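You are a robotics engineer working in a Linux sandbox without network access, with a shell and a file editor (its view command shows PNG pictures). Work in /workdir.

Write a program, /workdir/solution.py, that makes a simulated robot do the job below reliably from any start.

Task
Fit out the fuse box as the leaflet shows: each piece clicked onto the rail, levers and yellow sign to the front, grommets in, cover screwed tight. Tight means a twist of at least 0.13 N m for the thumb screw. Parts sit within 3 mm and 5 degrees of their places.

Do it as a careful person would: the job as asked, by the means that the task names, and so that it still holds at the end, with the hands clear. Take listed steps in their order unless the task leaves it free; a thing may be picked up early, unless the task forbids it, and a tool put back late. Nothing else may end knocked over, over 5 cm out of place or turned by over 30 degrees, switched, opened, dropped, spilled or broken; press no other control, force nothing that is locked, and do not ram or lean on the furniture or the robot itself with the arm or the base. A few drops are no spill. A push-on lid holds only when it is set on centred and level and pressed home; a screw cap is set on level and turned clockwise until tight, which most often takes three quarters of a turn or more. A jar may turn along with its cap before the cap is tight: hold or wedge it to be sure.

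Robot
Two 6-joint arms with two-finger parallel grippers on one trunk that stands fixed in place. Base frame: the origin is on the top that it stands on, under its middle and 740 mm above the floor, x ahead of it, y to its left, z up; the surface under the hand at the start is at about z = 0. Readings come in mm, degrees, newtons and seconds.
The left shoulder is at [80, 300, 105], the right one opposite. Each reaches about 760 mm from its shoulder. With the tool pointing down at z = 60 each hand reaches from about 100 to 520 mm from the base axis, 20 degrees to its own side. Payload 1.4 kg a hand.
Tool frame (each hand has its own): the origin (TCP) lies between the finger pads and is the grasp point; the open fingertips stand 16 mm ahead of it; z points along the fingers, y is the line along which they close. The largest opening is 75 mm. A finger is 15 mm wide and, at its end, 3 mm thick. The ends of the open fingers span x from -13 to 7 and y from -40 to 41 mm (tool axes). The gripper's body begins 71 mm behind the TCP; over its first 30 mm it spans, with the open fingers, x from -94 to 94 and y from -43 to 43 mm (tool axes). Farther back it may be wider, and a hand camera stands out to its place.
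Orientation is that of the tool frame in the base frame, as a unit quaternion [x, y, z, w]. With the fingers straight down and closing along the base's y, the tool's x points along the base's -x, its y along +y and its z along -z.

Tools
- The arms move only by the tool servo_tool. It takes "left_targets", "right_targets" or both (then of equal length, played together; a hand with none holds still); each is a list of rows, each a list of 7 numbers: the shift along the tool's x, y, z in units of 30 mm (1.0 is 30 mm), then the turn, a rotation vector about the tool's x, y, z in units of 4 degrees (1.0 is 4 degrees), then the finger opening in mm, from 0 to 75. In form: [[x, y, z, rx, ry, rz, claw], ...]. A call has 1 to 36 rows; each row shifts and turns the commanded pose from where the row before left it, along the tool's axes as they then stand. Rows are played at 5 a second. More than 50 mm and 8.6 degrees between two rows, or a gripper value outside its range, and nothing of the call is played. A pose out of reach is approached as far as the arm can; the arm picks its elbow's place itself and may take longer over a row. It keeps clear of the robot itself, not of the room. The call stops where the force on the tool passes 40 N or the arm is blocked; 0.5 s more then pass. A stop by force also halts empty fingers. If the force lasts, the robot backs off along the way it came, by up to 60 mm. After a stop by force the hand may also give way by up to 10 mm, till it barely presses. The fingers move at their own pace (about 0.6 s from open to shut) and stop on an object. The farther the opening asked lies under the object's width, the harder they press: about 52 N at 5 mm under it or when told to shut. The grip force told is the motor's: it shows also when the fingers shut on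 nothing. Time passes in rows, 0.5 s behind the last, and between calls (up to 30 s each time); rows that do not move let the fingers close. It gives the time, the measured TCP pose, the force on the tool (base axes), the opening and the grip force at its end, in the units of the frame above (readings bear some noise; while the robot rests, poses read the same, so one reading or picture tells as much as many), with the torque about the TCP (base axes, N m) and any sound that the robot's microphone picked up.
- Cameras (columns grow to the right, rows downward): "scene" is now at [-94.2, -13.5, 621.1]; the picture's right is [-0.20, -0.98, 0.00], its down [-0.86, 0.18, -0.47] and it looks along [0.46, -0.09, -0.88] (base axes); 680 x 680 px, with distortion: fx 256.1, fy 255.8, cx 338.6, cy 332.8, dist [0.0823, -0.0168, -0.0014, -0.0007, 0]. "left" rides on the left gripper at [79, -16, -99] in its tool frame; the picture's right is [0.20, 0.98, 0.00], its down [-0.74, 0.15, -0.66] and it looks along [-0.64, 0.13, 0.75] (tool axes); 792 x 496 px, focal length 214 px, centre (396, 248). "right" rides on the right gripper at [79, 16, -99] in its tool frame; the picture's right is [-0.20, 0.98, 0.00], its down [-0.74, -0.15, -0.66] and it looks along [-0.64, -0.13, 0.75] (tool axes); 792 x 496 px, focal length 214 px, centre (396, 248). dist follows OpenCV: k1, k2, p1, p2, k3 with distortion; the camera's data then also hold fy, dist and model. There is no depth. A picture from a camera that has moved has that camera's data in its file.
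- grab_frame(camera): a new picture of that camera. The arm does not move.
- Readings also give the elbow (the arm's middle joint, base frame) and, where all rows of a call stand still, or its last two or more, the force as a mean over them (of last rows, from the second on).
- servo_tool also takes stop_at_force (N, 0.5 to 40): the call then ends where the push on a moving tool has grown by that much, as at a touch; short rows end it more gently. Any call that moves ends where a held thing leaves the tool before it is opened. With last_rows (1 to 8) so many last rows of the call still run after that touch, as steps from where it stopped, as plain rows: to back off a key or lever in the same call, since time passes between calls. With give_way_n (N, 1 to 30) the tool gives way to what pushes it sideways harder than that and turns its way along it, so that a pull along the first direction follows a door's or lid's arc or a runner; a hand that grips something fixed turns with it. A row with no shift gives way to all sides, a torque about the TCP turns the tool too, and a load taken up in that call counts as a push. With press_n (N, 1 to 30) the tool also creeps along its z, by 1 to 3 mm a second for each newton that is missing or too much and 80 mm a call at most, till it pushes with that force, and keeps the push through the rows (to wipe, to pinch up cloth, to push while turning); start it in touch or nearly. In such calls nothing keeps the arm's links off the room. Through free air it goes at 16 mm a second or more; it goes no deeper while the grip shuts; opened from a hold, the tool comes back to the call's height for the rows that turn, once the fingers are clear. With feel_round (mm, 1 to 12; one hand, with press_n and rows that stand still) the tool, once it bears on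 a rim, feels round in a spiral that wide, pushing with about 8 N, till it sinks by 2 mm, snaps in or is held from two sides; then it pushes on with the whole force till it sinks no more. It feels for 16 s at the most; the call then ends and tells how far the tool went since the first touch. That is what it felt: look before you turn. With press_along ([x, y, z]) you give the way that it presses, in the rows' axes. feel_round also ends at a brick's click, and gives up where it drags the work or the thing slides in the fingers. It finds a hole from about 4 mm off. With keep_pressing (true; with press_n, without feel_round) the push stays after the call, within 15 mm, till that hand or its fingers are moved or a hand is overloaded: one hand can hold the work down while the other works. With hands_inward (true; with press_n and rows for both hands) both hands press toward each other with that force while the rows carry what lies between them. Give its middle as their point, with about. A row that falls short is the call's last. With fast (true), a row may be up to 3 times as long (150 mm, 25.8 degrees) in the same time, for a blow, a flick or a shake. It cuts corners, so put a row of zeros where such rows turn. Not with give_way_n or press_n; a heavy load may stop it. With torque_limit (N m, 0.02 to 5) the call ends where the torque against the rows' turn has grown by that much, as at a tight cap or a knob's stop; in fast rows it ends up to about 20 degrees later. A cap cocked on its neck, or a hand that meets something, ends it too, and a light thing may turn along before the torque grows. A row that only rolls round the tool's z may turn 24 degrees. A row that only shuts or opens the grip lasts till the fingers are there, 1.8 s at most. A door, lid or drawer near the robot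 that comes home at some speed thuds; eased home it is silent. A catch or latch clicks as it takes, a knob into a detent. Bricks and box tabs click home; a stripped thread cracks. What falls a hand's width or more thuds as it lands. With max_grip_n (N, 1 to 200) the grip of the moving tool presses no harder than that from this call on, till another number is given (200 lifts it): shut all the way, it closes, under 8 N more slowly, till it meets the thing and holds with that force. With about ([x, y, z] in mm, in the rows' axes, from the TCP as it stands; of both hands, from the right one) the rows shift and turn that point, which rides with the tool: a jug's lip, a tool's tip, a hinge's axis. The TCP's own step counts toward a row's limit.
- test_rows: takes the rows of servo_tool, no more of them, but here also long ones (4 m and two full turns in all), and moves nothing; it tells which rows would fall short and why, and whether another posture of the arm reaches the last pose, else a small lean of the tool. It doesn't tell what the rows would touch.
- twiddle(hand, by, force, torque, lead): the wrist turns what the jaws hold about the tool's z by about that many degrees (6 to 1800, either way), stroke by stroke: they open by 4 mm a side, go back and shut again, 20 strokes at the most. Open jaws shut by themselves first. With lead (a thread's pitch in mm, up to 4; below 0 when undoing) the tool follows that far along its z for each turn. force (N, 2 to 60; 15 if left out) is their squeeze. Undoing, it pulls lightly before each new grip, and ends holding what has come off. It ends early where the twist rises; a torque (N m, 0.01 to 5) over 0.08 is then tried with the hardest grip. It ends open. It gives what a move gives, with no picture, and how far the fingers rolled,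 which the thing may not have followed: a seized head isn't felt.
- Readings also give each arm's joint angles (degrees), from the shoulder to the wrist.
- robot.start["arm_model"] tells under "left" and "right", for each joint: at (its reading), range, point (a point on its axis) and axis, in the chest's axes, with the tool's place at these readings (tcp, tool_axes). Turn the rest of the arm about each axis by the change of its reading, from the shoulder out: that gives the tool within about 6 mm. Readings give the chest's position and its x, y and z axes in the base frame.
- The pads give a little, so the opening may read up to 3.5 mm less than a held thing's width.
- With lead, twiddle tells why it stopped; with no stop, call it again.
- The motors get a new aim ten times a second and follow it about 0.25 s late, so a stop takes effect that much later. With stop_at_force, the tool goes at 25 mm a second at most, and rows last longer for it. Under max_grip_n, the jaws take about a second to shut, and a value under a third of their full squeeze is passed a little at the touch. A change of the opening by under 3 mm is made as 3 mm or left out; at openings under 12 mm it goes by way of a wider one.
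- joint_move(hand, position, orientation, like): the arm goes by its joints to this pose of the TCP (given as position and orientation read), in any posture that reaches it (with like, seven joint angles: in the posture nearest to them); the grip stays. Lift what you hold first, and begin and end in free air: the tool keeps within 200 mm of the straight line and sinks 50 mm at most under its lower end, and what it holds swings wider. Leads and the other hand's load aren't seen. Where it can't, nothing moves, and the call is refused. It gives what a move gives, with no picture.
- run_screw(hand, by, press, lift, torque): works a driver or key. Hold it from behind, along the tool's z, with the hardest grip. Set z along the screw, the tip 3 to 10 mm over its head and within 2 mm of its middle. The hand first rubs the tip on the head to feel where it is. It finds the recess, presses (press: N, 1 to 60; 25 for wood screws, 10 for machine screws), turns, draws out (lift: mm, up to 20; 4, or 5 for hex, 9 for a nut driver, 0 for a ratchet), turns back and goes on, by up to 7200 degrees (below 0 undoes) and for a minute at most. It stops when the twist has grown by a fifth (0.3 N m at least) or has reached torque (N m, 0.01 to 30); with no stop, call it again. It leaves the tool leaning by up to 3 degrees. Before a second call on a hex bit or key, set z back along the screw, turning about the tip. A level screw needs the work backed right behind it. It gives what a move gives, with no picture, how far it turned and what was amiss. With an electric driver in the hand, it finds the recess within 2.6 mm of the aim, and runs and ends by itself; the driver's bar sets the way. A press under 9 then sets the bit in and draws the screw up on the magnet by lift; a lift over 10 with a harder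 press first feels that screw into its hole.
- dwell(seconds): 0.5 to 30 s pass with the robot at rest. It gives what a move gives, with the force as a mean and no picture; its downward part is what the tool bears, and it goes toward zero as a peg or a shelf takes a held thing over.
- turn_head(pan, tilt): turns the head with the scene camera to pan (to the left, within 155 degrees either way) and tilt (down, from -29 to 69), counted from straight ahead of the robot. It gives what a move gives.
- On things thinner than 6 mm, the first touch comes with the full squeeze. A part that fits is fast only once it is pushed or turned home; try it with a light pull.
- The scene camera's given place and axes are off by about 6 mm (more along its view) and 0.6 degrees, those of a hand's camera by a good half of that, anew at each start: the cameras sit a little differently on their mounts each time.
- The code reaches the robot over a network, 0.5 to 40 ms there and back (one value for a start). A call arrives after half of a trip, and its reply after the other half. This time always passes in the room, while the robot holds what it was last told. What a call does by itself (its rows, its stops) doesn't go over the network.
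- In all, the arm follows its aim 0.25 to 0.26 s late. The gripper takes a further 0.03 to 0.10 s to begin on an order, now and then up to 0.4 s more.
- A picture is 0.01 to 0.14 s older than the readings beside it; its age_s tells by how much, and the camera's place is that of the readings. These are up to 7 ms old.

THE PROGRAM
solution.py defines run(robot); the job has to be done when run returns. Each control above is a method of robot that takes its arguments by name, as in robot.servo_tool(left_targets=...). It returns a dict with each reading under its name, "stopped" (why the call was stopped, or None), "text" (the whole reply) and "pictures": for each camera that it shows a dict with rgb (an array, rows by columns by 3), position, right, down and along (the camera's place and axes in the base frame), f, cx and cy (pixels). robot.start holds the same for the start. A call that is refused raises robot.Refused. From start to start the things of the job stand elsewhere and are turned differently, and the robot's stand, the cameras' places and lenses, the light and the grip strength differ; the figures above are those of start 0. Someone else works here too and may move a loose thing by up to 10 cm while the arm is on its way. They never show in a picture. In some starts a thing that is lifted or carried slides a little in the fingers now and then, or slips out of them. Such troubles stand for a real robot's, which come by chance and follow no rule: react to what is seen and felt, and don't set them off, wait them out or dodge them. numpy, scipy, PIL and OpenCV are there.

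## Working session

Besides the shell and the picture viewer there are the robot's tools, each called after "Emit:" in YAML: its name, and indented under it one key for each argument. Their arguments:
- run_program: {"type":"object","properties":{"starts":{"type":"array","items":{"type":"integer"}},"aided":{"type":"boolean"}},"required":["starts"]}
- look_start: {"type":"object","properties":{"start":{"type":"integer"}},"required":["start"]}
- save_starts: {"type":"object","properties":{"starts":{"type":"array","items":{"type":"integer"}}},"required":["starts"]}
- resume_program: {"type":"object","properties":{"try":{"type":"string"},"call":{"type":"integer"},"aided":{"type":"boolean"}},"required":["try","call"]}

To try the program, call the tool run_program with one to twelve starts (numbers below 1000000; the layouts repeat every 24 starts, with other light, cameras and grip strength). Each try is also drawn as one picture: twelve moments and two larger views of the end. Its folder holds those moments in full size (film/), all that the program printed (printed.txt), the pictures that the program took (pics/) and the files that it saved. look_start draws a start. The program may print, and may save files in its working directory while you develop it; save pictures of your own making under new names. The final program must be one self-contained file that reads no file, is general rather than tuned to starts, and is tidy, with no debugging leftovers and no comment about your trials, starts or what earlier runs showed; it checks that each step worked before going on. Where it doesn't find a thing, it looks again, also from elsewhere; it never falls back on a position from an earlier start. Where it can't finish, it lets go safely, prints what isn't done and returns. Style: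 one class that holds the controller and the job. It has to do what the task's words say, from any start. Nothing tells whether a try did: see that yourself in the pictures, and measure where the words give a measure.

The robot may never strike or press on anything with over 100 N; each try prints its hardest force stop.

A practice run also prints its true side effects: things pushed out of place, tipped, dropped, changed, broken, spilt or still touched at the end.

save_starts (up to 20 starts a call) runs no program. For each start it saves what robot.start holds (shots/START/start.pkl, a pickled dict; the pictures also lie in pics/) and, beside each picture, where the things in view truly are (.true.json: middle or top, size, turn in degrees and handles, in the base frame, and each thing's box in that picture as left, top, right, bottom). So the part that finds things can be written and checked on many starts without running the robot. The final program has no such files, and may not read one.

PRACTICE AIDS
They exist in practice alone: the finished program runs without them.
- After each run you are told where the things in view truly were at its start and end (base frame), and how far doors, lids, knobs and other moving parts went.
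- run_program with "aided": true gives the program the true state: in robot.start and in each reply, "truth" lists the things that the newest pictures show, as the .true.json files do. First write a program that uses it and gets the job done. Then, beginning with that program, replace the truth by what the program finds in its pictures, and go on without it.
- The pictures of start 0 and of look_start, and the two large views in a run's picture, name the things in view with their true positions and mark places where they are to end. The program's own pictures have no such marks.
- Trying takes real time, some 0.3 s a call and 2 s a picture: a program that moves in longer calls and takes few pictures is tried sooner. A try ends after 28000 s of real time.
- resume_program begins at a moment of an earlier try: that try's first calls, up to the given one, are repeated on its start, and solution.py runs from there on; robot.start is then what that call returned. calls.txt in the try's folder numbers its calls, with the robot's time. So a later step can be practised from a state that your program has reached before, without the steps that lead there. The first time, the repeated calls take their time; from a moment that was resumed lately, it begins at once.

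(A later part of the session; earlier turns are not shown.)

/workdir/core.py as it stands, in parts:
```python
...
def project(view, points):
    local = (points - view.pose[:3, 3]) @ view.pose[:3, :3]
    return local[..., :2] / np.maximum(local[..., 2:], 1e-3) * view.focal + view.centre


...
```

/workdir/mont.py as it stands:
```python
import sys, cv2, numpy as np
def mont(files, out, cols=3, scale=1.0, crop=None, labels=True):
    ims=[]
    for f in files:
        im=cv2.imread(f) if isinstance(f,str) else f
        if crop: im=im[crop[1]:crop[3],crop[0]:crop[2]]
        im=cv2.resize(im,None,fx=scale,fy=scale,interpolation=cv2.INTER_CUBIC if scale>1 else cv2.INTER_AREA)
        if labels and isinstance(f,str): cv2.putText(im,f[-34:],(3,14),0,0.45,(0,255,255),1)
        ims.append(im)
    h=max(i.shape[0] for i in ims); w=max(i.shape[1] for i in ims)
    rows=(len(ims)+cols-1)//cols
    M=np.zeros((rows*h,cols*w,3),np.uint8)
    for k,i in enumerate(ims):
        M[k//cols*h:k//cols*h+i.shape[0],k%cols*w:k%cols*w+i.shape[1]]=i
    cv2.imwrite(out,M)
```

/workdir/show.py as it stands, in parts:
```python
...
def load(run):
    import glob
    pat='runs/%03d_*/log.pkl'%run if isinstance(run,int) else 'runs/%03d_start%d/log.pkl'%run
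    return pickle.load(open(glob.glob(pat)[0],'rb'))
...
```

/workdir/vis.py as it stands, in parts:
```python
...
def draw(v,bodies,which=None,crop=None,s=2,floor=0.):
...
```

Emit:
run_program:
  starts: [84,85,86,87,88,89,90,91,92,93,94,95]

```text
start 84: the program ran to its end; ended at 1115 s after 451 calls; force stops 0; side effects: none; picture: runs/060_start84/film.png
truly, at the start (base frame, mm): cable grommet middle [130.0, -120.0, 13.0], turned -104.0 degrees; cable grommet middle [339.0, -100.0, 13.0], turned -131.0 degrees; fuse box cover middle [356.0, 42.0, 10.0], turned 2.0 degrees; isolator middle [55.0, 502.0, 18.0], turned 175.0 degrees; trip switch middle [410.0, 787.0, 18.0], turned -132.0 degrees; cooker trip middle [52.0, 717.0, 9.0], turned 119.0 degrees; ring trip middle [193.0, 644.0, 9.0], turned 79.0 degrees; heater trip middle [250.0, 552.0, 9.0], turned -172.0 degrees; shed trip middle [171.0, 803.0, 35.0], turned -143.0 degrees; lighting trip middle [369.0, 433.0, 9.0], turned -13.0 degrees; lighting trip middle [388.0, 666.0, 9.0], turned 165.0 degrees; blanking piece middle [367.0, 556.0, 9.0], turned -3.0 degrees; thumb screw middle [194.0, -117.0, 10.0], turned 78.0 degrees; thumb screw middle [170.0, -167.0, 19.0], turned -90.0 degrees; leaflet middle [529.0, 350.0, 133.0], turned -90.0 degrees
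truly, at the end (base frame, mm): cable grommet middle [308.0, 240.0, 56.0], turned -90.0 degrees; cable grommet middle [309.0, 360.0, 56.0], turned 90.0 degrees; fuse box cover middle [356.0, 42.0, 10.0], turned 2.0 degrees; isolator middle [235.0, 219.0, 55.0], turned -90.0 degrees; trip switch middle [203.0, 331.0, 56.0], turned -28.0 degrees; cooker trip middle [52.0, 717.0, 9.0], turned 119.0 degrees; ring trip middle [193.0, 644.0, 9.0], turned 79.0 degrees; heater trip middle [250.0, 552.0, 9.0], turned -172.0 degrees; shed trip middle [171.0, 803.0, 35.0], turned -143.0 degrees; lighting trip middle [369.0, 433.0, 9.0], turned -13.0 degrees; lighting trip middle [388.0, 666.0, 9.0], turned 165.0 degrees; blanking piece middle [367.0, 556.0, 9.0], turned -3.0 degrees; thumb screw middle [194.0, -117.0, 10.0], turned 78.0 degrees; thumb screw middle [170.0, -167.0, 19.0], turned -90.0 degrees; leaflet middle [529.0, 350.0, 133.0], turned -90.0 degrees
rip switch is not wher | 278 t642 DRAG yellow trip switch [224.3 333.8] [ | the yellow trip switch is not wher | 312 t734 DRAG yellow trip switch [224.6 331. ] [ | the yellow trip switch is not wher | 343 t821 DRAG yellow trip switch [224.5 329.7] [ | the yellow trip switch is not wher | 376 t908 DRAG yellow trip switch [224.9 328.2] [ | the yellow trip switch is not wher | 407 t982 DRAG yellow trip switch [224.8 327. ] [ | the yellow trip switch is not wher | 437 t1061 DRAG yellow trip switch [224.5 325.6]  | the yellow trip switch is not wher | Stopped: no more tries. | 451 t1115 END cpu 729

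start 85: the program ran to its end; ended at 2174 s after 1053 calls; force stops 0; side effects: none; picture: runs/060_start85/film.png
truly, at the start (base frame, mm): cable grommet middle [301.0, -96.0, 13.0], turned 1.0 degrees; cable grommet middle [356.0, -81.0, 13.0], turned 98.0 degrees; fuse box cover middle [315.0, 91.0, 10.0], turned 2.0 degrees; isolator middle [409.0, 600.0, 18.0], turned -147.0 degrees; trip switch middle [410.0, 839.0, 18.0], turned 174.0 degrees; cooker trip middle [102.0, 747.0, 9.0], turned -50.0 degrees; ring trip middle [305.0, 635.0, 9.0], turned 150.0 degrees; heater trip middle [294.0, 745.0, 9.0], turned -94.0 degrees; shed trip middle [24.0, 549.0, 9.0], turned -20.0 degrees; lighting trip middle [156.0, 576.0, 9.0], turned 175.0 degrees; lighting trip middle [434.0, 468.0, 9.0], turned -174.0 degrees; blanking piece middle [206.0, 874.0, 9.0], turned 21.0 degrees; thumb screw middle [220.0, -63.0, 19.0], turned -90.0 degrees; thumb screw middle [190.0, -102.0, 10.0], turned 58.0 degrees; leaflet middle [579.0, 400.0, 133.0], turned -90.0 degrees
truly, at the end (base frame, mm): cable grommet middle [358.0, 290.0, 56.0], turned -90.0 degrees; cable grommet middle [359.0, 410.0, 56.0], turned -90.0 degrees; fuse box cover middle [284.0, 350.0, 80.0], turned -90.0 degrees; isolator middle [285.0, 269.0, 55.0], turned -90.0 degrees; trip switch middle [285.0, 305.0, 55.0], turned -90.0 degrees; cooker trip middle [285.0, 332.0, 55.0], turned -90.0 degrees; ring trip middle [285.0, 350.0, 55.0], turned -90.0 degrees; heater trip middle [285.0, 368.0, 55.0], turned -90.0 degrees; shed trip middle [285.0, 386.0, 55.0], turned -90.0 degrees; lighting trip middle [285.0, 404.0, 55.0], turned -90.0 degrees; lighting trip middle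 [285.0, 422.0, 55.0], turned -90.0 degrees; blanking piece middle [285.0, 440.0, 51.0], turned -90.0 degrees; thumb screw middle [285.0, 218.0, 79.0], turned 27.0 degrees
the red isolator slipped out. | the yellow trip switch slipped out | 753 t1420 DRAG thumb screw [ 183.4 -122. ] [-24. | The fuse box is fitted out. | 1053 t2174 END cpu 543

start 86: the program ran to its end; ended at 1971 s after 1022 calls; force stops 0; side effects: none; picture: runs/060_start86/film.png
truly, at the start (base frame, mm): cable grommet middle [288.0, -62.0, 13.0], turned -66.0 degrees; cable grommet middle [436.0, -73.0, 13.0], turned -84.0 degrees; fuse box cover middle [336.0, 75.0, 10.0], turned 3.0 degrees; isolator middle [111.0, 502.0, 18.0], turned 21.0 degrees; trip switch middle [321.0, 684.0, 18.0], turned 109.0 degrees; cooker trip middle [278.0, 565.0, 9.0], turned -100.0 degrees; ring trip middle [114.0, 791.0, 9.0], turned -158.0 degrees; heater trip middle [255.0, 850.0, 9.0], turned -106.0 degrees; shed trip middle [98.0, 660.0, 9.0], turned 62.0 degrees; lighting trip middle [424.0, 378.0, 9.0], turned 35.0 degrees; lighting trip middle [435.0, 509.0, 9.0], turned 11.0 degrees; blanking piece middle [469.0, 689.0, 9.0], turned 121.0 degrees; thumb screw middle [220.0, -63.0, 19.0], turned -90.0 degrees; thumb screw middle [220.0, -117.0, 19.0], turned -90.0 degrees; leaflet middle [579.0, 400.0, 133.0], turned -90.0 degrees
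truly, at the end (base frame, mm): fuse box cover middle [285.0, 351.0, 80.0], turned -90.0 degrees; isolator middle [285.0, 269.0, 55.0], turned -90.0 degrees; trip switch middle [285.0, 305.0, 55.0], turned -90.0 degrees; cooker trip middle [285.0, 332.0, 55.0], turned -90.0 degrees; ring trip middle [285.0, 350.0, 55.0], turned -90.0 degrees; heater trip middle [285.0, 368.0, 55.0], turned -90.0 degrees; shed trip middle [285.0, 386.0, 55.0], turned -90.0 degrees; lighting trip middle [285.0, 422.0, 55.0], turned -90.0 degrees; lighting trip middle [285.0, 404.0, 55.0], turned -90.0 degrees; blanking piece middle [285.0, 440.0, 51.0], turned -90.0 degrees; thumb screw middle [285.0, 482.0, 79.0], turned -146.0 degrees; thumb screw middle [285.0, 218.0, 78.0], turned -114.0 degrees
the orange cooker trip is not wher | 273 t548 LOOKOUT orange cooker trip | the black shed trip slipped out. | the black shed trip did not stay a | the green lighting trip slipped ou | The fuse box is fitted out. | 1022 t1971 END cpu 435

start 87: the program ran to its end; ended at 2015 s after 1033 calls; force stops 0; side effects: none; picture: runs/060_start87/film.png
truly, at the start (base frame, mm): cable grommet middle [431.0, -66.0, 13.0], turned -68.0 degrees; cable grommet middle [374.0, -112.0, 13.0], turned -123.0 degrees; fuse box cover middle [225.0, 88.0, 10.0], turned 1.0 degrees; isolator middle [423.0, 537.0, 18.0], turned 1.0 degrees; trip switch middle [143.0, 471.0, 18.0], turned -172.0 degrees; cooker trip middle [458.0, 648.0, 9.0], turned -2.0 degrees; ring trip middle [424.0, 349.0, 9.0], turned 64.0 degrees; heater trip middle [99.0, 824.0, 9.0], turned -72.0 degrees; shed trip middle [312.0, 582.0, 9.0], turned 92.0 degrees; lighting trip middle [136.0, 691.0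, 9.0], turned 149.0 degrees; lighting trip middle [252.0, 678.0, 9.0], turned 4.0 degrees; blanking piece middle [350.0, 772.0, 9.0], turned -98.0 degrees; thumb screw middle [220.0, -63.0, 19.0], turned -90.0 degrees; thumb screw middle [248.0, -100.0, 10.0], turned -46.0 degrees; leaflet middle [584.0, 374.0, 133.0], turned -91.0 degrees
truly, at the end (base frame, mm): fuse box cover middle [284.0, 349.0, 80.0], turned -90.0 degrees; isolator middle [285.0, 269.0, 55.0], turned -90.0 degrees; trip switch middle [285.0, 305.0, 55.0], turned -90.0 degrees; cooker trip middle [285.0, 332.0, 55.0], turned -90.0 degrees; ring trip middle [285.0, 350.0, 55.0], turned -90.0 degrees; heater trip middle [285.0, 368.0, 55.0], turned -90.0 degrees; shed trip middle [285.0, 386.0, 55.0], turned -90.0 degrees; lighting trip middle [285.0, 404.0, 55.0], turned -90.0 degrees; lighting trip middle [285.0, 422.0, 55.0], turned -90.0 degrees; blanking piece middle [285.0, 440.0, 51.0], turned -90.0 degrees; thumb screw middle [285.0, 482.0, 79.0], turned 9.0 degrees; thumb screw middle [285.0, 218.0, 79.0], turned -169.0 degrees
the red isolator slipped out. | the thumb screw slipped out. | The fuse box is fitted out. | 1033 t2015 END cpu 583

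start 88: the program ran to its end; ended at 2068 s after 971 calls; force stops 0; side effects: none; picture: runs/060_start88/film.png
truly, at the start (base frame, mm): cable grommet middle [415.0, -105.0, 13.0], turned 7.0 degrees; cable grommet middle [360.0, -122.0, 13.0], turned -107.0 degrees; fuse box cover middle [393.0, 51.0, 10.0], turned -2.0 degrees; isolator middle [294.0, 665.0, 18.0], turned 100.0 degrees; trip switch middle [264.0, 568.0, 18.0], turned -94.0 degrees; cooker trip middle [67.0, 689.0, 9.0], turned -179.0 degrees; ring trip middle [79.0, 477.0, 9.0], turned 18.0 degrees; heater trip middle [536.0, 692.0, 9.0], turned 126.0 degrees; shed trip middle [396.0, 430.0, 35.0], turned 154.0 degrees; lighting trip middle [316.0, 897.0, 9.0], turned 148.0 degrees; lighting trip middle [413.0, 628.0, 9.0], turned -97.0 degrees; blanking piece middle [409.0, 757.0, 9.0], turned -45.0 degrees; thumb screw middle [220.0, -63.0, 19.0], turned -90.0 degrees; thumb screw middle [220.0, -117.0, 19.0], turned -90.0 degrees; leaflet middle [585.0, 384.0, 133.0], turned -91.0 degrees
truly, at the end (base frame, mm): fuse box cover middle [286.0, 350.0, 80.0], turned -90.0 degrees; isolator middle [285.0, 269.0, 55.0], turned -90.0 degrees; trip switch middle [285.0, 305.0, 55.0], turned -90.0 degrees; cooker trip middle [285.0, 332.0, 55.0], turned -90.0 degrees; ring trip middle [285.0, 350.0, 55.0], turned -90.0 degrees; heater trip middle [285.0, 368.0, 55.0], turned -90.0 degrees; shed trip middle [285.0, 386.0, 55.0], turned -90.0 degrees; lighting trip middle [285.0, 422.0, 55.0], turned -90.0 degrees; lighting trip middle [285.0, 404.0, 55.0], turned -90.0 degrees; thumb screw middle [285.0, 218.0, 79.0], turned 43.0 degrees
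the yellow trip switch slipped out | the purple ring trip did not stay  | 402 t962 DRAG blue heater trip [558.9 654.9] [-3 | the green lighting trip slipped ou | The fuse box is fitted out. | 971 t2068 END cpu 738

start 89: the program ran to its end; ended at 1943 s after 908 calls; force stops 0; side effects: none; picture: runs/060_start89/film.png
truly, at the start (base frame, mm): cable grommet middle [273.0, -167.0, 13.0], turned -105.0 degrees; cable grommet middle [229.0, -116.0, 13.0], turned 58.0 degrees; fuse box cover middle [285.0, 9.0, 10.0], turned -1.0 degrees; isolator middle [279.0, 566.0, 18.0], turned 81.0 degrees; trip switch middle [189.0, 522.0, 35.0], turned -12.0 degrees; cooker trip middle [213.0, 667.0, 9.0], turned -176.0 degrees; ring trip middle [55.0, 488.0, 9.0], turned -166.0 degrees; heater trip middle [67.0, 607.0, 9.0], turned -13.0 degrees; shed trip middle [469.0, 605.0, 9.0], turned 75.0 degrees; lighting trip middle [59.0, 758.0, 9.0], turned 110.0 degrees; lighting trip middle [445.0, 770.0, 9.0], turned 6.0 degrees; blanking piece middle [265.0, 776.0, 9.0], turned -68.0 degrees; thumb screw middle [170.0, -113.0, 19.0], turned -90.0 degrees; thumb screw middle [170.0, -167.0, 19.0], turned -90.0 degrees; leaflet middle [530.0, 331.0, 133.0], turned -92.0 degrees
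truly, at the end (base frame, mm): fuse box cover middle [234.0, 300.0, 80.0], turned -90.0 degrees; isolator middle [235.0, 219.0, 55.0], turned -90.0 degrees; trip switch middle [235.0, 255.0, 55.0], turned -90.0 degrees; cooker trip middle [235.0, 282.0, 55.0], turned -90.0 degrees; ring trip middle [235.0, 300.0, 55.0], turned -90.0 degrees; heater trip middle [235.0, 318.0, 55.0], turned -90.0 degrees; shed trip middle [235.0, 336.0, 55.0], turned -90.0 degrees; lighting trip middle [235.0, 354.0, 55.0], turned -90.0 degrees; lighting trip middle [235.0, 372.0, 55.0], turned -90.0 degrees; blanking piece middle [235.0, 390.0, 51.0], turned -90.0 degrees; thumb screw middle [235.0, 168.0, 79.0], turned -35.0 degrees
The fuse box is fitted out. | 908 t1943 END cpu 562

start 90: the program ran to its end; ended at 1801 s after 987 calls; force stops 0; side effects: none; picture: runs/060_start90/film.png
truly, at the start (base frame, mm): cable grommet middle [292.0, -102.0, 13.0], turned -127.0 degrees; cable grommet middle [372.0, -99.0, 13.0], turned 90.0 degrees; fuse box cover middle [264.0, 87.0, 10.0], turned 0.0 degrees; isolator middle [409.0, 826.0, 18.0], turned 125.0 degrees; trip switch middle [319.0, 631.0, 18.0], turned 21.0 degrees; cooker trip middle [-1.0, 438.0, 9.0], turned 43.0 degrees; ring trip middle [154.0, 828.0, 9.0], turned -97.0 degrees; heater trip middle [412.0, 506.0, 9.0], turned 7.0 degrees; shed trip middle [123.0, 445.0, 9.0], turned -142.0 degrees; lighting trip middle [138.0, 623.0, 9.0], turned 34.0 degrees; lighting trip middle [442.0, 684.0, 9.0], turned -5.0 degrees; blanking piece middle [197.0, 751.0, 31.0], turned -75.0 degrees; thumb screw middle [301.0, -31.0, 10.0], turned 14.0 degrees; thumb screw middle [220.0,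 -117.0, 19.0], turned -90.0 degrees; leaflet middle [577.0, 413.0, 133.0], turned -89.0 degrees
truly, at the end (base frame, mm): cable grommet middle [358.0, 290.0, 56.0], turned -90.0 degrees; cable grommet middle [358.0, 410.0, 56.0], turned -90.0 degrees; fuse box cover middle [285.0, 350.0, 80.0], turned -90.0 degrees; isolator middle [285.0, 269.0, 55.0], turned -90.0 degrees; trip switch middle [285.0, 305.0, 55.0], turned -90.0 degrees; cooker trip middle [285.0, 332.0, 55.0], turned -90.0 degrees; ring trip middle [285.0, 350.0, 55.0], turned -90.0 degrees; heater trip middle [285.0, 368.0, 55.0], turned -90.0 degrees; shed trip middle [285.0, 386.0, 55.0], turned -90.0 degrees; lighting trip middle [285.0, 404.0, 55.0], turned -90.0 degrees; lighting trip middle [285.0, 422.0, 55.0], turned -90.0 degrees; blanking piece middle [285.0, 440.0, 51.0], turned -90.0 degrees; thumb screw middle [285.0, 218.0, 79.0], turned -59.0 degrees; thumb screw middle [285.0, 482.0, 79.0], turned 14.0 degrees
The fuse box is fitted out. | 987 t1801 END cpu 359

start 91: the program ran to its end; ended at 1795 s after 886 calls; force stops 0; side effects: none; picture: runs/060_start91/film.png
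truly, at the start (base frame, mm): cable grommet middle [292.0, -89.0, 13.0], turned -128.0 degrees; cable grommet middle [374.0, -95.0, 13.0], turned -18.0 degrees; fuse box cover middle [318.0, 85.0, 10.0], turned 4.0 degrees; isolator middle [406.0, 622.0, 18.0], turned -63.0 degrees; trip switch middle [493.0, 747.0, 18.0], turned -98.0 degrees; cooker trip middle [389.0, 860.0, 9.0], turned -81.0 degrees; ring trip middle [97.0, 785.0, 9.0], turned -134.0 degrees; heater trip middle [369.0, 748.0, 9.0], turned -39.0 degrees; shed trip middle [206.0, 845.0, 35.0], turned -26.0 degrees; lighting trip middle [142.0, 624.0, 9.0], turned -99.0 degrees; lighting trip middle [431.0, 459.0, 9.0], turned -152.0 degrees; blanking piece middle [246.0, 738.0, 31.0], turned -94.0 degrees; thumb screw middle [220.0, -63.0, 19.0], turned -90.0 degrees; thumb screw middle [220.0, -117.0, 19.0], turned -90.0 degrees; leaflet middle [579.0, 400.0, 133.0], turned -90.0 degrees
truly, at the end (base frame, mm): fuse box cover middle [285.0, 350.0, 80.0], turned -90.0 degrees; isolator middle [285.0, 269.0, 55.0], turned -90.0 degrees; trip switch middle [285.0, 305.0, 55.0], turned -90.0 degrees; cooker trip middle [285.0, 332.0, 55.0], turned -90.0 degrees; ring trip middle [285.0, 350.0, 55.0], turned -90.0 degrees; heater trip middle [285.0, 368.0, 55.0], turned -90.0 degrees; shed trip middle [285.0, 386.0, 55.0], turned -90.0 degrees; lighting trip middle [285.0, 404.0, 55.0], turned -90.0 degrees; lighting trip middle [285.0, 422.0, 55.0], turned -90.0 degrees; blanking piece middle [285.0, 440.0, 51.0], turned -90.0 degrees; thumb screw middle [285.0, 482.0, 79.0], turned 10.0 degrees; thumb screw middle [285.0, 218.0, 79.0], turned -71.0 degrees
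196 t528 DRAG yellow trip switch [491.2 775.5] [ | 255 t632 DRAG orange cooker trip [376.6 889.2] [ | The fuse box is fitted out. | 886 t1796 END cpu 480

start 92: the program ran to its end; ended at 5434 s after 1997 calls; force stops 0; side effects: none; picture: runs/060_start92/film.png
truly, at the start (base frame, mm): cable grommet middle [259.0, -66.0, 13.0], turned -73.0 degrees; cable grommet middle [460.0, -74.0, 13.0], turned -55.0 degrees; fuse box cover middle [372.0, 87.0, 10.0], turned -2.0 degrees; isolator middle [417.0, 662.0, 18.0], turned 58.0 degrees; trip switch middle [397.0, 559.0, 18.0], turned 79.0 degrees; cooker trip middle [280.0, 601.0, 9.0], turned 68.0 degrees; ring trip middle [55.0, 636.0, 9.0], turned 56.0 degrees; heater trip middle [231.0, 723.0, 9.0], turned 70.0 degrees; shed trip middle [412.0, 457.0, 9.0], turned 9.0 degrees; lighting trip middle [440.0, 827.0, 9.0], turned 32.0 degrees; lighting trip middle [158.0, 828.0, 9.0], turned 155.0 degrees; blanking piece middle [329.0, 837.0, 9.0], turned 7.0 degrees; thumb screw middle [92.0, 92.0, 10.0], turned -138.0 degrees; thumb screw middle [176.0, -115.0, 10.0], turned 150.0 degrees; leaflet middle [584.0, 394.0, 133.0], turned -89.0 degrees
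truly, at the end (base frame, mm): fuse box cover middle [286.0, 350.0, 80.0], turned -90.0 degrees; isolator middle [285.0, 269.0, 55.0], turned -90.0 degrees; trip switch middle [285.0, 305.0, 55.0], turned -90.0 degrees; cooker trip middle [285.0, 332.0, 55.0], turned -90.0 degrees; ring trip middle [285.0, 350.0, 55.0], turned -90.0 degrees; heater trip middle [285.0, 368.0, 55.0], turned -90.0 degrees; shed trip middle [285.0, 386.0, 55.0], turned -90.0 degrees; lighting trip middle [285.0, 422.0, 55.0], turned -90.0 degrees; lighting trip middle [285.0, 404.0, 55.0], turned -90.0 degrees; blanking piece middle [285.0, 440.0, 51.0], turned -90.0 degrees; thumb screw middle [92.0, 92.0, 10.0], turned -138.0 degrees; thumb screw middle [285.0, 482.0, 83.0], turned -20.0 degrees
630 t1168 DRAG green lighting trip [417.8 803.4] | the hand is held up. | the thumb screw slipped out. | the thumb screw is not where it wa | the thumb screw slipped out. | the hand did not arrive. | the thumb screw slipped out. | the hand did not arrive. | the thumb screw slipped out. | Stopped: no more tries. | 1997 t5434 END cpu 3396

start 93: the program ran to its end; ended at 2251 s after 1056 calls; force stops 0; side effects: none; picture: runs/060_start93/film.png
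truly, at the start (base frame, mm): cable grommet middle [295.0, -116.0, 13.0], turned 6.0 degrees; cable grommet middle [449.0, -43.0, 13.0], turned -32.0 degrees; fuse box cover middle [342.0, 84.0, 10.0], turned 6.0 degrees; isolator middle [348.0, 818.0, 18.0], turned 68.0 degrees; trip switch middle [402.0, 538.0, 18.0], turned -94.0 degrees; cooker trip middle [152.0, 862.0, 9.0], turned -52.0 degrees; ring trip middle [140.0, 568.0, 9.0], turned -120.0 degrees; heater trip middle [275.0, 595.0, 9.0], turned 44.0 degrees; shed trip middle [99.0, 437.0, 9.0], turned -158.0 degrees; lighting trip middle [340.0, 683.0, 9.0], turned -45.0 degrees; lighting trip middle [103.0, 729.0, 9.0], turned -51.0 degrees; blanking piece middle [500.0, 706.0, 9.0], turned 100.0 degrees; thumb screw middle [220.0, -63.0, 19.0], turned -90.0 degrees; thumb screw middle [220.0, -117.0, 19.0], turned -90.0 degrees; leaflet middle [580.0, 407.0, 133.0], turned -88.0 degrees
truly, at the end (base frame, mm): fuse box cover middle [286.0, 351.0, 80.0], turned -90.0 degrees; isolator middle [285.0, 269.0, 55.0], turned -90.0 degrees; trip switch middle [285.0, 305.0, 55.0], turned -90.0 degrees; cooker trip middle [285.0, 332.0, 55.0], turned -90.0 degrees; ring trip middle [285.0, 350.0, 55.0], turned -90.0 degrees; heater trip middle [285.0, 368.0, 55.0], turned -90.0 degrees; thumb screw middle [285.0, 218.0, 79.0], turned 174.0 degrees
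the purple ring trip slipped out. | the grasp of the purple ring trip  | the blue heater trip slipped out. x2 | The fuse box is fitted out. | 1056 t2251 END cpu 626

start 94: the program ran to its end; ended at 2346 s after 1266 calls; force stops 0; side effects: none; picture: runs/060_start94/film.png
truly, at the start (base frame, mm): cable grommet middle [273.0, -63.0, 13.0], turned -89.0 degrees; cable grommet middle [400.0, -130.0, 13.0], turned 173.0 degrees; fuse box cover middle [258.0, 64.0, 10.0], turned 8.0 degrees; isolator middle [327.0, 592.0, 18.0], turned -141.0 degrees; trip switch middle [482.0, 672.0, 18.0], turned -78.0 degrees; cooker trip middle [76.0, 467.0, 9.0], turned 180.0 degrees; ring trip middle [231.0, 781.0, 9.0], turned -116.0 degrees; heater trip middle [515.0, 788.0, 9.0], turned -146.0 degrees; shed trip middle [365.0, 773.0, 9.0], turned -4.0 degrees; lighting trip middle [238.0, 653.0, 9.0], turned 162.0 degrees; lighting trip middle [11.0, 602.0, 9.0], turned 135.0 degrees; blanking piece middle [352.0, 897.0, 9.0], turned 47.0 degrees; thumb screw middle [220.0, -63.0, 19.0], turned -90.0 degrees; thumb screw middle [220.0, -117.0, 19.0], turned -90.0 degrees; leaflet middle [568.0, 396.0, 133.0], turned -89.0 degrees
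truly, at the end (base frame, mm): cable grommet middle [358.0, 410.0, 56.0], turned 90.0 degrees; cable grommet middle [358.0, 290.0, 56.0], turned 90.0 degrees; fuse box cover middle [258.0, 64.0, 10.0], turned 8.0 degrees; isolator middle [285.0, 269.0, 55.0], turned -90.0 degrees; trip switch middle [285.0, 305.0, 55.0], turned -90.0 degrees; blanking piece middle [360.0, 899.0, 9.0], turned 49.0 degrees; thumb screw middle [220.0, -63.0, 19.0], turned -90.0 degrees; thumb screw middle [220.0, -117.0, 19.0], turned -90.0 degrees
ce [337.1 874. ] [ - | 1140 t2111 DRAG blanking piece [336.4 874.1] [ - | 1153 t2134 DRAG blanking piece [337.8 875.8] [ - | 1166 t2158 DRAG blanking piece [337.5 874.8] [ - | no grasp for the blanking piece. | 1184 t2189 DRAG blanking piece [338.4 873.7] [ - | 1197 t2220 DRAG blanking piece [337.4 874.8] [ - | 1210 t2244 DRAG blanking piece [336.9 874.9] [ - | 1223 t2268 DRAG blanking piece [338.  874.9] [ - | 1236 t2293 DRAG blanking piece [337.5 875.5] [ - | 1249 t2317 DRAG blanking piece [338.3 875.2] [ - | no grasp for the blanking piece. | Stopped: no more tries. | 1265 t2346 END cpu 593

start 95: the program ran to its end; ended at 2042 s after 1024 calls; force stops 0; side effects: none; picture: runs/060_start95/film.png
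truly, at the start (base frame, mm): cable grommet middle [329.0, -54.0, 13.0], turned -100.0 degrees; cable grommet middle [424.0, -95.0, 13.0], turned -80.0 degrees; fuse box cover middle [334.0, 84.0, 10.0], turned 4.0 degrees; isolator middle [330.0, 613.0, 18.0], turned 8.0 degrees; trip switch middle [134.0, 655.0, 18.0], turned -66.0 degrees; cooker trip middle [141.0, 501.0, 35.0], turned 101.0 degrees; ring trip middle [440.0, 674.0, 9.0], turned -87.0 degrees; heater trip middle [429.0, 566.0, 9.0], turned -8.0 degrees; shed trip middle [126.0, 763.0, 9.0], turned 175.0 degrees; lighting trip middle [246.0, 801.0, 9.0], turned 70.0 degrees; lighting trip middle [239.0, 588.0, 9.0], turned -3.0 degrees; blanking piece middle [397.0, 781.0, 9.0], turned 88.0 degrees; thumb screw middle [220.0, -63.0, 19.0], turned -90.0 degrees; thumb screw middle [243.0, -136.0, 10.0], turned 24.0 degrees; leaflet middle [579.0, 400.0, 133.0], turned -90.0 degrees
truly, at the end (base frame, mm): fuse box cover middle [285.0, 349.0, 80.0], turned -90.0 degrees; isolator middle [285.0, 269.0, 55.0], turned -90.0 degrees; trip switch middle [285.0, 305.0, 55.0], turned -90.0 degrees; cooker trip middle [285.0, 332.0, 55.0], turned -90.0 degrees; ring trip middle [285.0, 350.0, 55.0], turned -90.0 degrees; heater trip middle [285.0, 368.0, 55.0], turned -90.0 degrees; shed trip middle [285.0, 386.0, 55.0], turned -90.0 degrees; lighting trip middle [285.0, 422.0, 55.0], turned -90.0 degrees; lighting trip middle [285.0, 404.0, 55.0], turned -90.0 degrees; blanking piece middle [285.0, 440.0, 51.0], turned -90.0 degrees; thumb screw middle [285.0, 482.0, 78.0], turned -74.0 degrees; thumb screw middle [285.0, 218.0, 79.0], turned -175.0 degrees
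the screw does not get tight. | The fuse box is fitted out. | 1024 t2042 END cpu 318
```

```bash
cd /workdir; grep -v " id \|beside\|against\|touch\|hook\|level" runs/060_start84/log.txt | sed -n '/CHECKPOINT s2/,$p' | cut -c1-170 | head -48; echo ======; grep -v " id \|beside\|against\|touch\|hook\|level" runs/060_start94/log.txt | sed -n '/CHECKPOINT s9/,$p' | cut -c1-170 | head -24;  grep -c DRAG runs/060_start94/log.txt; grep "DRAG" -A2 runs/060_start94/log.txt | head -24 | cut -c1-150
```

```text
188 t462 CHECKPOINT s2 call 188
188 t462 plan yellow trip switch left cost 17.0 lean -44 w 45 [121.8 537.8   0. ] ypr[176.8   0.    0. ] 7.0s
192 t472 #36 see yellow trip switch True 0.80 moved [-0.9 -1.4  0.5  0.2  0.2  0. ] facing 18.7 
203 t490 #37 grip 0.76 n133 [-1.9  0.1  0.8  0.1  3.8  0.2] w 44.8
203 t490 #37 see blue heater trip True 0.89 moved [ 0.8 -2.8 -1.6 -0.1  0.   0.2] facing 15.1 
203 t490 #37 see purple ring trip True 0.93 moved [-0.2  2.5 -1.3 -0.3 -0.3 -0.3] facing 3.4 
203 t490 #37 see orange cooker trip True 0.95 moved [ 0.1  1.  -2.2 -0.1 -0.5 -0.1] facing 3.7 
211 t501 #38 see yellow trip switch True 0.87 moved [ 0.4  0.7  0.1 -0.3  0.1  0.2] facing 29.7 
211 t501 plan yellow trip switch left cost 4.1 lean -12 w 45 final 0.3s
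215 t506 #39 see yellow trip switch True 0.91 moved [ 0.8 -1.  -0.4  0.   0.1 -0.2] facing 37.5 
215 t506 #39 see orange cooker trip True 0.87 moved [ 0.3  0.1  1.5 -0.1  0.6  0.1] facing 4.2 
   [223] STOP stopped in row 15 (left hand): the held thing left the tool; the commanded pose is now the measured one
Trying again: the yellow trip switch slipped out.
223 t524 RECOVER yellow trip switch held False w 0.0 tool [231.9 337.3 166.5]
224 t524   truth []
230 t531 #41 see blue heater trip True 0.93 moved [-0.1  2.2  2.3  0.1  0.  -0.1] facing 18.7 
230 t531 #41 see blanking piece True 1.00 moved [ 0.1 -0.3 -1.4  0.2  0.1 -0.1] facing 0.0 
233 t539 #42 see blanking piece True 0.94 moved [ 0.7  0.5  0.8 -0.2  0.   0.1] facing 0.0 
233 t539 #42 see green lighting trip True 0.94 moved [ 0.4 -0.2 -0.5 -0.1  0.5 -0.3] facing 3.2 
233 t539 hunt [232.1 343.8  24. ]
245 t562 agreement [199. 341.  57.] [0.89, 0.92, 0.7, 0.77]
245 t562 agreement [199. 341.  57.] [0.79, 0.73, 0.65, 0.63]
245 t562 agreement [200. 340.  58.] [0.91, 0.88, 0.67, 0.78]
245 t562 agreement [199. 341.  43.] [0.29, 0.17, 0.32, 0.32]
245 t562 plan yellow trip switch left cost inf lean 12 w 45 final 2.3s
245 t562 DRAG yellow trip switch [224.8 334.6] [ -0. -35.] lean 0 ytilt 0.00
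248 t598 #47 see yellow trip switch True 0.79 moved [-0.9  1.3 -1.1  0.7 -0.2 -0.3] facing 40.9 
252 t603 on top  lag [ 0.7 -0.7 -3.7] F [-0.5, 1.5, 3.4] w 10.0
253 t606 dragged  lag [ 1.3 -1.  -0.3] F [-1.0, 0.7, 0.5] w 10.0
256 t609 #48 see yellow trip switch False 0.25 moved [ 0. -0. -0.  0.  0.  0.] facing 40.9 
Trying again: the yellow trip switch is not where it was drawn to.
256 t609 RECOVER yellow trip switch held False w 50.0 tool [194.2 315.6 134.8]
257 t609   truth []
262 t616 #50 see blue heater trip True 0.95 moved [-0.1  0.9 -2.  -0.1 -0.2 -0.3] facing 22.1 
262 t616 #50 see blanking piece True 0.91 moved [-0.2 -1.4  0.9  0.1  0.   0.1] facing 0.0 
266 t621 hunt [199.2 342.1  15. ]
278 t642 agreement [198. 339.  56.] [0.8, 0.64, 0.77, 0.85]
278 t642 agreement [198. 339.  56.] [0.0, 0.61, 0.66, 0.74]
278 t642 agreement [199. 339.  56.] [0.38, 0.27, 0.32, 0.33]
278 t642 agreement [194. 358.  55.] [0.21, 0.0, 0.11, 0.14]
278 t642 plan yellow trip switch left cost inf lean 12 w 45 final 3.4s
278 t642 DRAG yellow trip switch [224.3 333.8] [ -0. -35.] lean 0 ytilt 0.00
281 t678 #56 see yellow trip switch True 0.71 moved [ 0.3 -0.6 -1.5 -0.2 -0.4 -0.1] facing 38.9 
284 t683 on top  lag [ 0.6 -1.1 -4.4] F [0.6, -0.7, 4.3] w 10.0
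285 t686 dragged  lag [ 0.8 -0.6 -0.8] F [0.8, 1.5, 0.3] w 10.0
288 t689 #57 see yellow trip switch False 0.21 moved [0. 0. 0. 0. 0. 0.] facing 38.9 
Trying again: the yellow trip switch is not where it was drawn to.
288 t689 RECOVER yellow trip switch held False w 50.0 tool [194.1 311.1 135.1]
======
610 t1111 CHECKPOINT s9 call 610
610 t1111 plan blanking piece left cost inf lean 12 w 45 final 4.4s
610 t1111 DRAG blanking piece [328.5 873.9] [ -65.  -112.6] lean 48 ytilt 0.00
614 t1120 #82 see blanking piece True 0.92 moved [-0.3  0.1  1.3  0.2 -0.2  0.3] facing 0.0 
619 t1126 on top  lag [-10.  -12.9 -31.4] F [2.1, 8.0, 4.3] w 8.3
620 t1132 dragged  lag [ -8.3 -13.6 -13.6] F [2.3, 4.2, -0.8] w 8.6
623 t1135 #83 see blanking piece True 0.96 moved [ 0.   0.1 -0.   0.2  0.1  0.1] facing 0.0 
623 t1135 plan blanking piece left cost inf lean 12 w 45 final 5.4s
623 t1135 DRAG blanking piece [329.7 874.2] [ -65.  -112.6] lean 48 ytilt 0.00
627 t1143 #84 see blanking piece True 0.91 moved [-0.1  2.4  1.3 -0.  -0.4 -0.1] facing 0.0 
630 t1148 on top  lag [ -6.9 -14.7 -30.9] F [-1.0, -1.5, 3.3] w 9.6
631 t1154 dragged  lag [ -9.3 -13.3 -13.3] F [1.2, 3.3, 1.7] w 9.6
634 t1158 #85 see blanking piece True 0.97 moved [ 0.   0.1 -0.1  0.3 -0.   0. ] facing 0.0 
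634 t1158 plan blanking piece left cost inf lean 12 w 45 final 3.5s
634 t1158 DRAG blanking piece [330.2 875.4] [ -65.  -112.6] lean 48 ytilt 0.00
638 t1165 #86 see blanking piece True 0.98 moved [-0.7  2.1 -0.2 -0.2  0.1 -0. ] facing 0.0 
643 t1172 on top  lag [ -6.1 -14.8 -30.4] F [-3.7, -8.3, 2.3] w 9.0
644 t1178 dragged  lag [ -9.6 -13.7 -13.3] F [2.2, 4.3, 1.1] w 9.0
647 t1182 #87 see blanking piece True 0.96 moved [ 0.  0. -0.  0.  0.  0.] facing 0.0 
647 t1182 plan blanking piece left cost inf lean 12 w 45 final 4.3s
647 t1182 DRAG blanking piece [330.5 874.2] [ -65.  -112.6] lean 48 ytilt 0.00
651 t1190 #88 see blanking piece True 0.96 moved [-0.9 -0.8 -0.3 -0.7 -0.1 -0.1] facing 0.0 
656 t1197 on top  lag [ -7.8 -14.8 -31. ] F [1.5, 2.0, 3.9] w 10.2
657 t1202 dragged  lag [ -8.8 -13.5 -13.6] F [2.1, 3.0, 0.9] w 10.2
48
610 t1111 DRAG blanking piece [328.5 873.9] [ -65.  -112.6] lean 48 ytilt 0.00
614 t1120 #82 see blanking piece True 0.92 moved [-0.3  0.1  1.3  0.2 -0.2  0.3] facing 0.0 
619 t1126 on top  lag [-10.  -12.9 -31.4] F [2.1, 8.0, 4.3] w 8.3
--
623 t1135 DRAG blanking piece [329.7 874.2] [ -65.  -112.6] lean 48 ytilt 0.00
627 t1143 #84 see blanking piece True 0.91 moved [-0.1  2.4  1.3 -0.  -0.4 -0.1] facing 0.0 
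630 t1148 on top  lag [ -6.9 -14.7 -30.9] F [-1.0, -1.5, 3.3] w 9.6
--
634 t1158 DRAG blanking piece [330.2 875.4] [ -65.  -112.6] lean 48 ytilt 0.00
638 t1165 #86 see blanking piece True 0.98 moved [-0.7  2.1 -0.2 -0.2  0.1 -0. ] facing 0.0 
643 t1172 on top  lag [ -6.1 -14.8 -30.4] F [-3.7, -8.3, 2.3] w 9.0
--
647 t1182 DRAG blanking piece [330.5 874.2] [ -65.  -112.6] lean 48 ytilt 0.00
651 t1190 #88 see blanking piece True 0.96 moved [-0.9 -0.8 -0.3 -0.7 -0.1 -0.1] facing 0.0 
656 t1197 on top  lag [ -7.8 -14.8 -31. ] F [1.5, 2.0, 3.9] w 10.2
--
660 t1206 DRAG blanking piece [330.5 874.4] [ -65.  -112.6] lean 48 ytilt 0.00
664 t1214 #90 see blanking piece True 0.88 moved [ 0.6  2.   1.3 -0.8 -0.1 -0.2] facing 0.0 
669 t1220 on top  lag [ -7.4 -14.8 -31. ] F [0.9, 2.3, 4.8] w 9.9
--
673 t1230 DRAG blanking piece [331.  874.1] [ -65.  -112.6] lean 48 ytilt 0.00
677 t1237 #92 see blanking piece True 0.91 moved [ 0.3  1.2  1.1 -0.3 -0.3 -0.1] facing 0.0 
682 t1244 on top  lag [ -7.3 -15.5 -31. ] F [1.2, 2.6, 4.0] w 9.9
--
```

```bash
cd /workdir && grep -v " id \|beside\|against\|touch\|hook\|level\|agreement\|see screw holder" runs/060_start92/log.txt | sed -n '/CHECKPOINT s12/,$p' | cut -c1-170 | head -90; grep "map\|missing" runs/060_start92/log.txt | tail -8
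```

```text
807 t1432 CHECKPOINT s12 call 807
807 t1432 plan thumb screw left cost 32.5 lean -90 w 31.0 [130.6 119.9   9.3] ypr[174.5 -90. ] 1.8s
807 t1432 plan thumb screw left cost 18.5 lean -45 w 18.6 final 1.7s
807 t1432 plan thumb screw left cost 18.5 lean -45 w 18.6 final 1.7s
811 t1443 #110 see thumb screw True 0.71 moved [ 0.5  0.4 -1.9 -0.5  0.   0. ] facing 0.0 
821 t1466 #111 grip 0.61 n29 [-1.9  0.1 -0.8  0.   0.3  0. ] w 18.0
827 t1475 over [-1.8 -0.4 14.5 -0.6  5.2  0. ] lag [0.7 0.7 2. ] F [0.1, -1.0, -2.0] w 18.0
839 t1492 down [ 2.  -3.7  3.9 -0.5  0.  14.2] lag [ -7.1   1.7 -13.4] F [1.7, -0.5, 3.3] w 18.0
841 t1496 turned [  0.2  -5.2   2.4  -1.    0.3 -25.9] lag [ 0.6  5.2 -1. ] F [0.8, -4.6, -0.9] w 18.0
842 t1498 pull [ -1.2  -4.5  -0.1  -0.7   1.2 -26. ] lag [ 9.6  2.  23. ] F [-2.2, -2.3, -8.1] w 18.0
844 t1499 #112 grip 0.56 n25 [-3.1 -0.  -0.3 -0.  -0.1 -0. ] w 18.0
Trying again: the hand is held up.
845 t1504 RECOVER thumb screw held True w 18.0 tool [282.7 482.5  97.8]
   [846] STOP stopped in row 9 (left hand): the held thing left the tool; the commanded pose is now the measured one
Trying again: the thumb screw slipped out.
846 t1511 RECOVER thumb screw held False w 0.0 tool [259.3 571.7  89.3]
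847 t1511   truth []
861 t1542 hunt [271.1 558.3   0. ]
873 t1566 hunt [251.4 458.3  74. ]
896 t1672   stand 0.10/14/0.34
896 t1672   stand 0.33/43/0.15
896 t1672   stand 0.10/14/0.34
896 t1672   stand 0.33/43/0.15
905 t1707 #129 see thumb screw True 0.64 moved [-0.  -0.6  0.8 -1.6 -0.1 -0. ] facing 0.0 
913 t1725   stand 0.22/29/0.01
913 t1725   stand 0.21/11/0.05
913 t1725   stand 0.22/29/0.01
913 t1725   stand 0.21/11/0.05
925 t1762   stand 0.05/6/0.24
925 t1762   stand 0.02/2/0.16
932 t1786   stand 0.07/9/-0.16
932 t1786   stand 0.09/8/0.11
959 t1846 hunt [271.1 558.3   0. ]
973 t1877 hunt [251.4 458.3  74. ]
985 t1932 hunt [327.4 457.4  74. ]
997 t1985 hunt [250.5 385.3  74. ]
1009 t2036 hunt [326.5 384.4  74. ]
1021 t2088 hunt [249.6 311.3  74. ]
1034 t2139 hunt [325.6 310.4  74. ]
1057 t2237 #174 box 0.56 n307 [ 3.4  5.6  7.7 -0.3 -0.3 -1. ]
1061 t2244 #175 box 0.63 n69 [-12.1  -7.2  -0.   -1.    0.4  -0.1]
1064 t2248 #176 box 0.83 n222 [-3.9 -3.1  0.8 -0.   0.2 -0. ]
1068 t2254 #177 box 0.66 n246 [-5.7 -3.3 -1.6  1.7  0.1  0.2]
1071 t2260 #178 box 0.61 n201 [ 1.5  6.   1.9  0.5 -0.1 -0.6]
1074 t2266 #179 box 0.71 n205 [-1.7  4.4  0.7 -2.  -0.1 -0.6]
1077 t2272 #180 box 0.56 n219 [-3.5  1.3  5.9 -0.8  1.1 -0.1]
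1080 t2277 #181 box 0.69 n258 [-0.5 -3.7 -1.5 -0.5 -0.5  0.1]
1083 t2282 #182 box 0.60 n157 [ 0.7 -1.2 -1.7 -0.8 -0.6  0. ]
1089 t2296 #184 see thumb screw True 0.69 moved [-0.  -1.5 -3.3 -0.7  0.   0. ] facing 0.0 
1089 t2296   stand 0.03/2/-0.19
1089 t2296   stand 0.03/2/-0.19
1115 t2405 #191 see thumb screw True 0.68 moved [-0.2 -0.4 -1.3 -1.9 -0.   0. ] facing 0.0 
1115 t2405   stand 0.28/38/0.32
1115 t2405   stand 0.28/38/0.32
1123 t2454   stand 0.04/5/0.25
1123 t2454   stand 0.04/5/0.25
1142 t2531 #198 see thumb screw True 0.73 moved [ 0.4  0.7 -1.5  0.9  0.1 -0. ] facing 0.0 
1145 t2550 #199 see thumb screw True 0.63 moved [-0.   0.9  0.6  4.6 -0.1  0. ] facing 0.0 
1157 t2598   stand 0.07/9/-0.12
1157 t2598   stand 0.25/33/-0.34
1173 t2669 hunt [271.1 558.3   0. ]
1173 t2669 hunt [251.4 458.3  74. ]
1188 t2698 RECOVER None held False w 75.0 tool [443.3 229.2 205.8]
1192 t2737 plan thumb screw left cost 34.7 lean -90 w 31.0 [211.6 133.8   9.3] ypr[-178.9  -90. ] 1.4s
1192 t2737 plan thumb screw left cost 11.6 lean -30 w 18.6 final 0.1s
1192 t2737 plan thumb screw left cost 11.6 lean -30 w 18.6 final 0.1s
1195 t2742 #211 see thumb screw False 0.33 moved [ 0.  0. -0. -0.  0.  0.] facing 0.0 
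Trying again: the thumb screw is not where it was.
1195 t2742 RECOVER thumb screw held False w 39.0 tool [285.  472.5 134.6]
1196 t2742   truth []
1207 t2759 hunt [288.4 479.4  74. ]
1220 t2789 hunt [251.4 458.3  74. ]
1246 t2903 #227 see thumb screw True 0.62 moved [-0.3  1.7  4.5  0.3  0.  -0. ] facing 0.0 
1246 t2903   stand 0.05/7/0.41
1246 t2903   stand 0.06/8/0.14
1267 t2959   stand 0.16/20/-0.04
1282 t2987 #236 see thumb screw True 0.56 moved [ 0.4  0.7  0.6 -3.9  0.2  0. ] facing 0.0 
1285 t2993 #237 see thumb screw True 0.59 moved [-0.4  0.9 -1.3 10.1 -0.2  0. ] facing 0.0 
1289 t2998 #238 see thumb screw True 0.43 moved [ 0.3  2.5  0.8 -9.1  0.1 -0. ] facing 0.0 
1289 t2998 hunt [288.4 479.4  74. ]
1302 t3027 hunt [251.4 458.3  74. ]
1314 t3078 hunt [327.4 457.4  74. ]
1327 t3135 hunt [250.5 385.3  74. ]
1340 t3192 plan thumb screw left cost 33.2 lean -90 w 31.0 [266.  102.8   9.3] ypr[-154.7  -90. ] 1.4s
1340 t3192 plan thumb screw left cost 5.1 lean 0 w 18.6 final 0.1s
1340 t3192 plan thumb screw left cost 5.1 lean 0 w 18.6 final 0.1s
1343 t3227 #255 see thumb screw True 0.70 moved [ 0.3 -1.   0.3 -0.1  0.1  0.2] facing 0.0 
   [1351] STOP stopped in row 15 (left hand): the held thing left the tool; the commanded pose is now the measured one
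Trying again: the thumb screw slipped out.
1351 t3243 RECOVER thumb screw held False w 0.0 tool [273.  479.6 122.7]
  map black sh err [ 1.8 -3.   2.5] [ 7.6 90. ] | y9 t90 f5.0
  map screw holder [216.2 -93.8   6.4]
  map cable gr err [-2.6 -3.8 -0.5] [106.2   0.1  -0.1] | y-73 t0 f0.0
  map cable gr err [ -1.2 -10.2  -0.3] [124.3  -0.1  -0.1] | y-55 t0 f0.0
  map thumb sc err [-1.5 -1.3 -0.8] [-142.2  -90. ] | y-138 t91 f0.0
  map purple r err [6.  0.6 1.2] [55.2 90. ] | y56 t90 f0.2
  map thumb sc err [-4.3 -2.3 -0.7] [ 58.9 -90. ] | y150 t91 f0.0
  missing set() bench 0.0 [ 693 1072   95  395] 1
```

```bash
cd /workdir && python - <<'E'
from off import *
ims=[]
def crop(v,p,h=(128,80)):
    c=project(v,np.array(p,float)); return (*np.maximum(c-h,0).astype(int),*np.minimum(c+h,v.size).astype(int))
for run,k,p,h in (('60:84',43,(200,340,55),(160,100)),('60:84',45,(200,340,55),(160,100)),('60:84',47,(200,340,55),(240,150)),('60:94',82,(345,885,15),(240,150)),('60:92',111,(283,482,90),(160,100)),('60:92',112,(283,482,90),(160,100))):
    v=load(run,k); ims.append(draw(v,None,crop(v,p,np.array(h)),(520,325)))
mont(ims,'v/a.png',3)
E
grep "twists" runs/060_start95/log.txt | awk '{print $1,$4,$5,$6,$7,$8}' | awk '$2!="[0,"' | head -50 | cut -c1-60 | paste - - ; grep -n "CHECKPOINT s1[456]\|tight" runs/060_start95/log.txt;  grep -c "twists \[0, 0, 0" runs/060_start95/log.txt; grep -h "on top\|dragged" runs/060_start{85,88,91,92}/log.txt
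```

```text
781 [0.03, 0.1, 0.04, 0.09, 0.02]	916 [0.3, 0.27, 0.36, 0.33, 0.33]
976 [0.07, 0.08, 0.07, 0.02, 0.08]	991 [0.07, 0.02, 0.03, 0.09, 0.02]
1007 [0.06, 0.07, 0.06, 0.07, 0.06]	1017 [0.18, 0.18, 0.27, 0.16, 0.33]
319:716 t1226 CHECKPOINT s14 call 716
345:Trying again: the screw does not get tight.
350:918 t1806 CHECKPOINT s15 call 918
368:1019 t2035 CHECKPOINT s16 call 1019
33
762 t1438 on top  lag [-0.7 -1.4 -8.9] F [-0.5, 0.5, 3.9] w 10.1
763 t1441 dragged  lag [-1.5 -0.9  2.5] F [1.1, -2.0, 0.4] w 10.1
409 t976 on top  lag [ -9.9  -6.9 -24.1] F [0.2, 0.5, 2.9] w 9.6
410 t979 dragged  lag [-21.4 -11.3 -26.1] F [1.0, 0.7, 3.2] w 9.6
203 t543 on top  lag [-10.6  -9.4 -27.9] F [2.8, 2.3, 4.3] w 9.0
204 t548 dragged  lag [-17.1 -20.6 -27.1] F [2.2, 2.6, 3.9] w 9.0
264 t649 on top  lag [ -8.3 -12.4 -31.2] F [-1.9, -3.9, 4.3] w 9.0
265 t652 dragged  lag [-17.  -19.9 -33.8] F [1.9, 2.1, 3.4] w 9.0
639 t1184 on top  lag [ -8.8 -10.1 -28.9] F [-1.0, -1.4, 3.9] w 9.8
640 t1190 dragged  lag [-15.3 -21.4 -28.5] F [2.2, 3.1, 2.8] w 9.8
```

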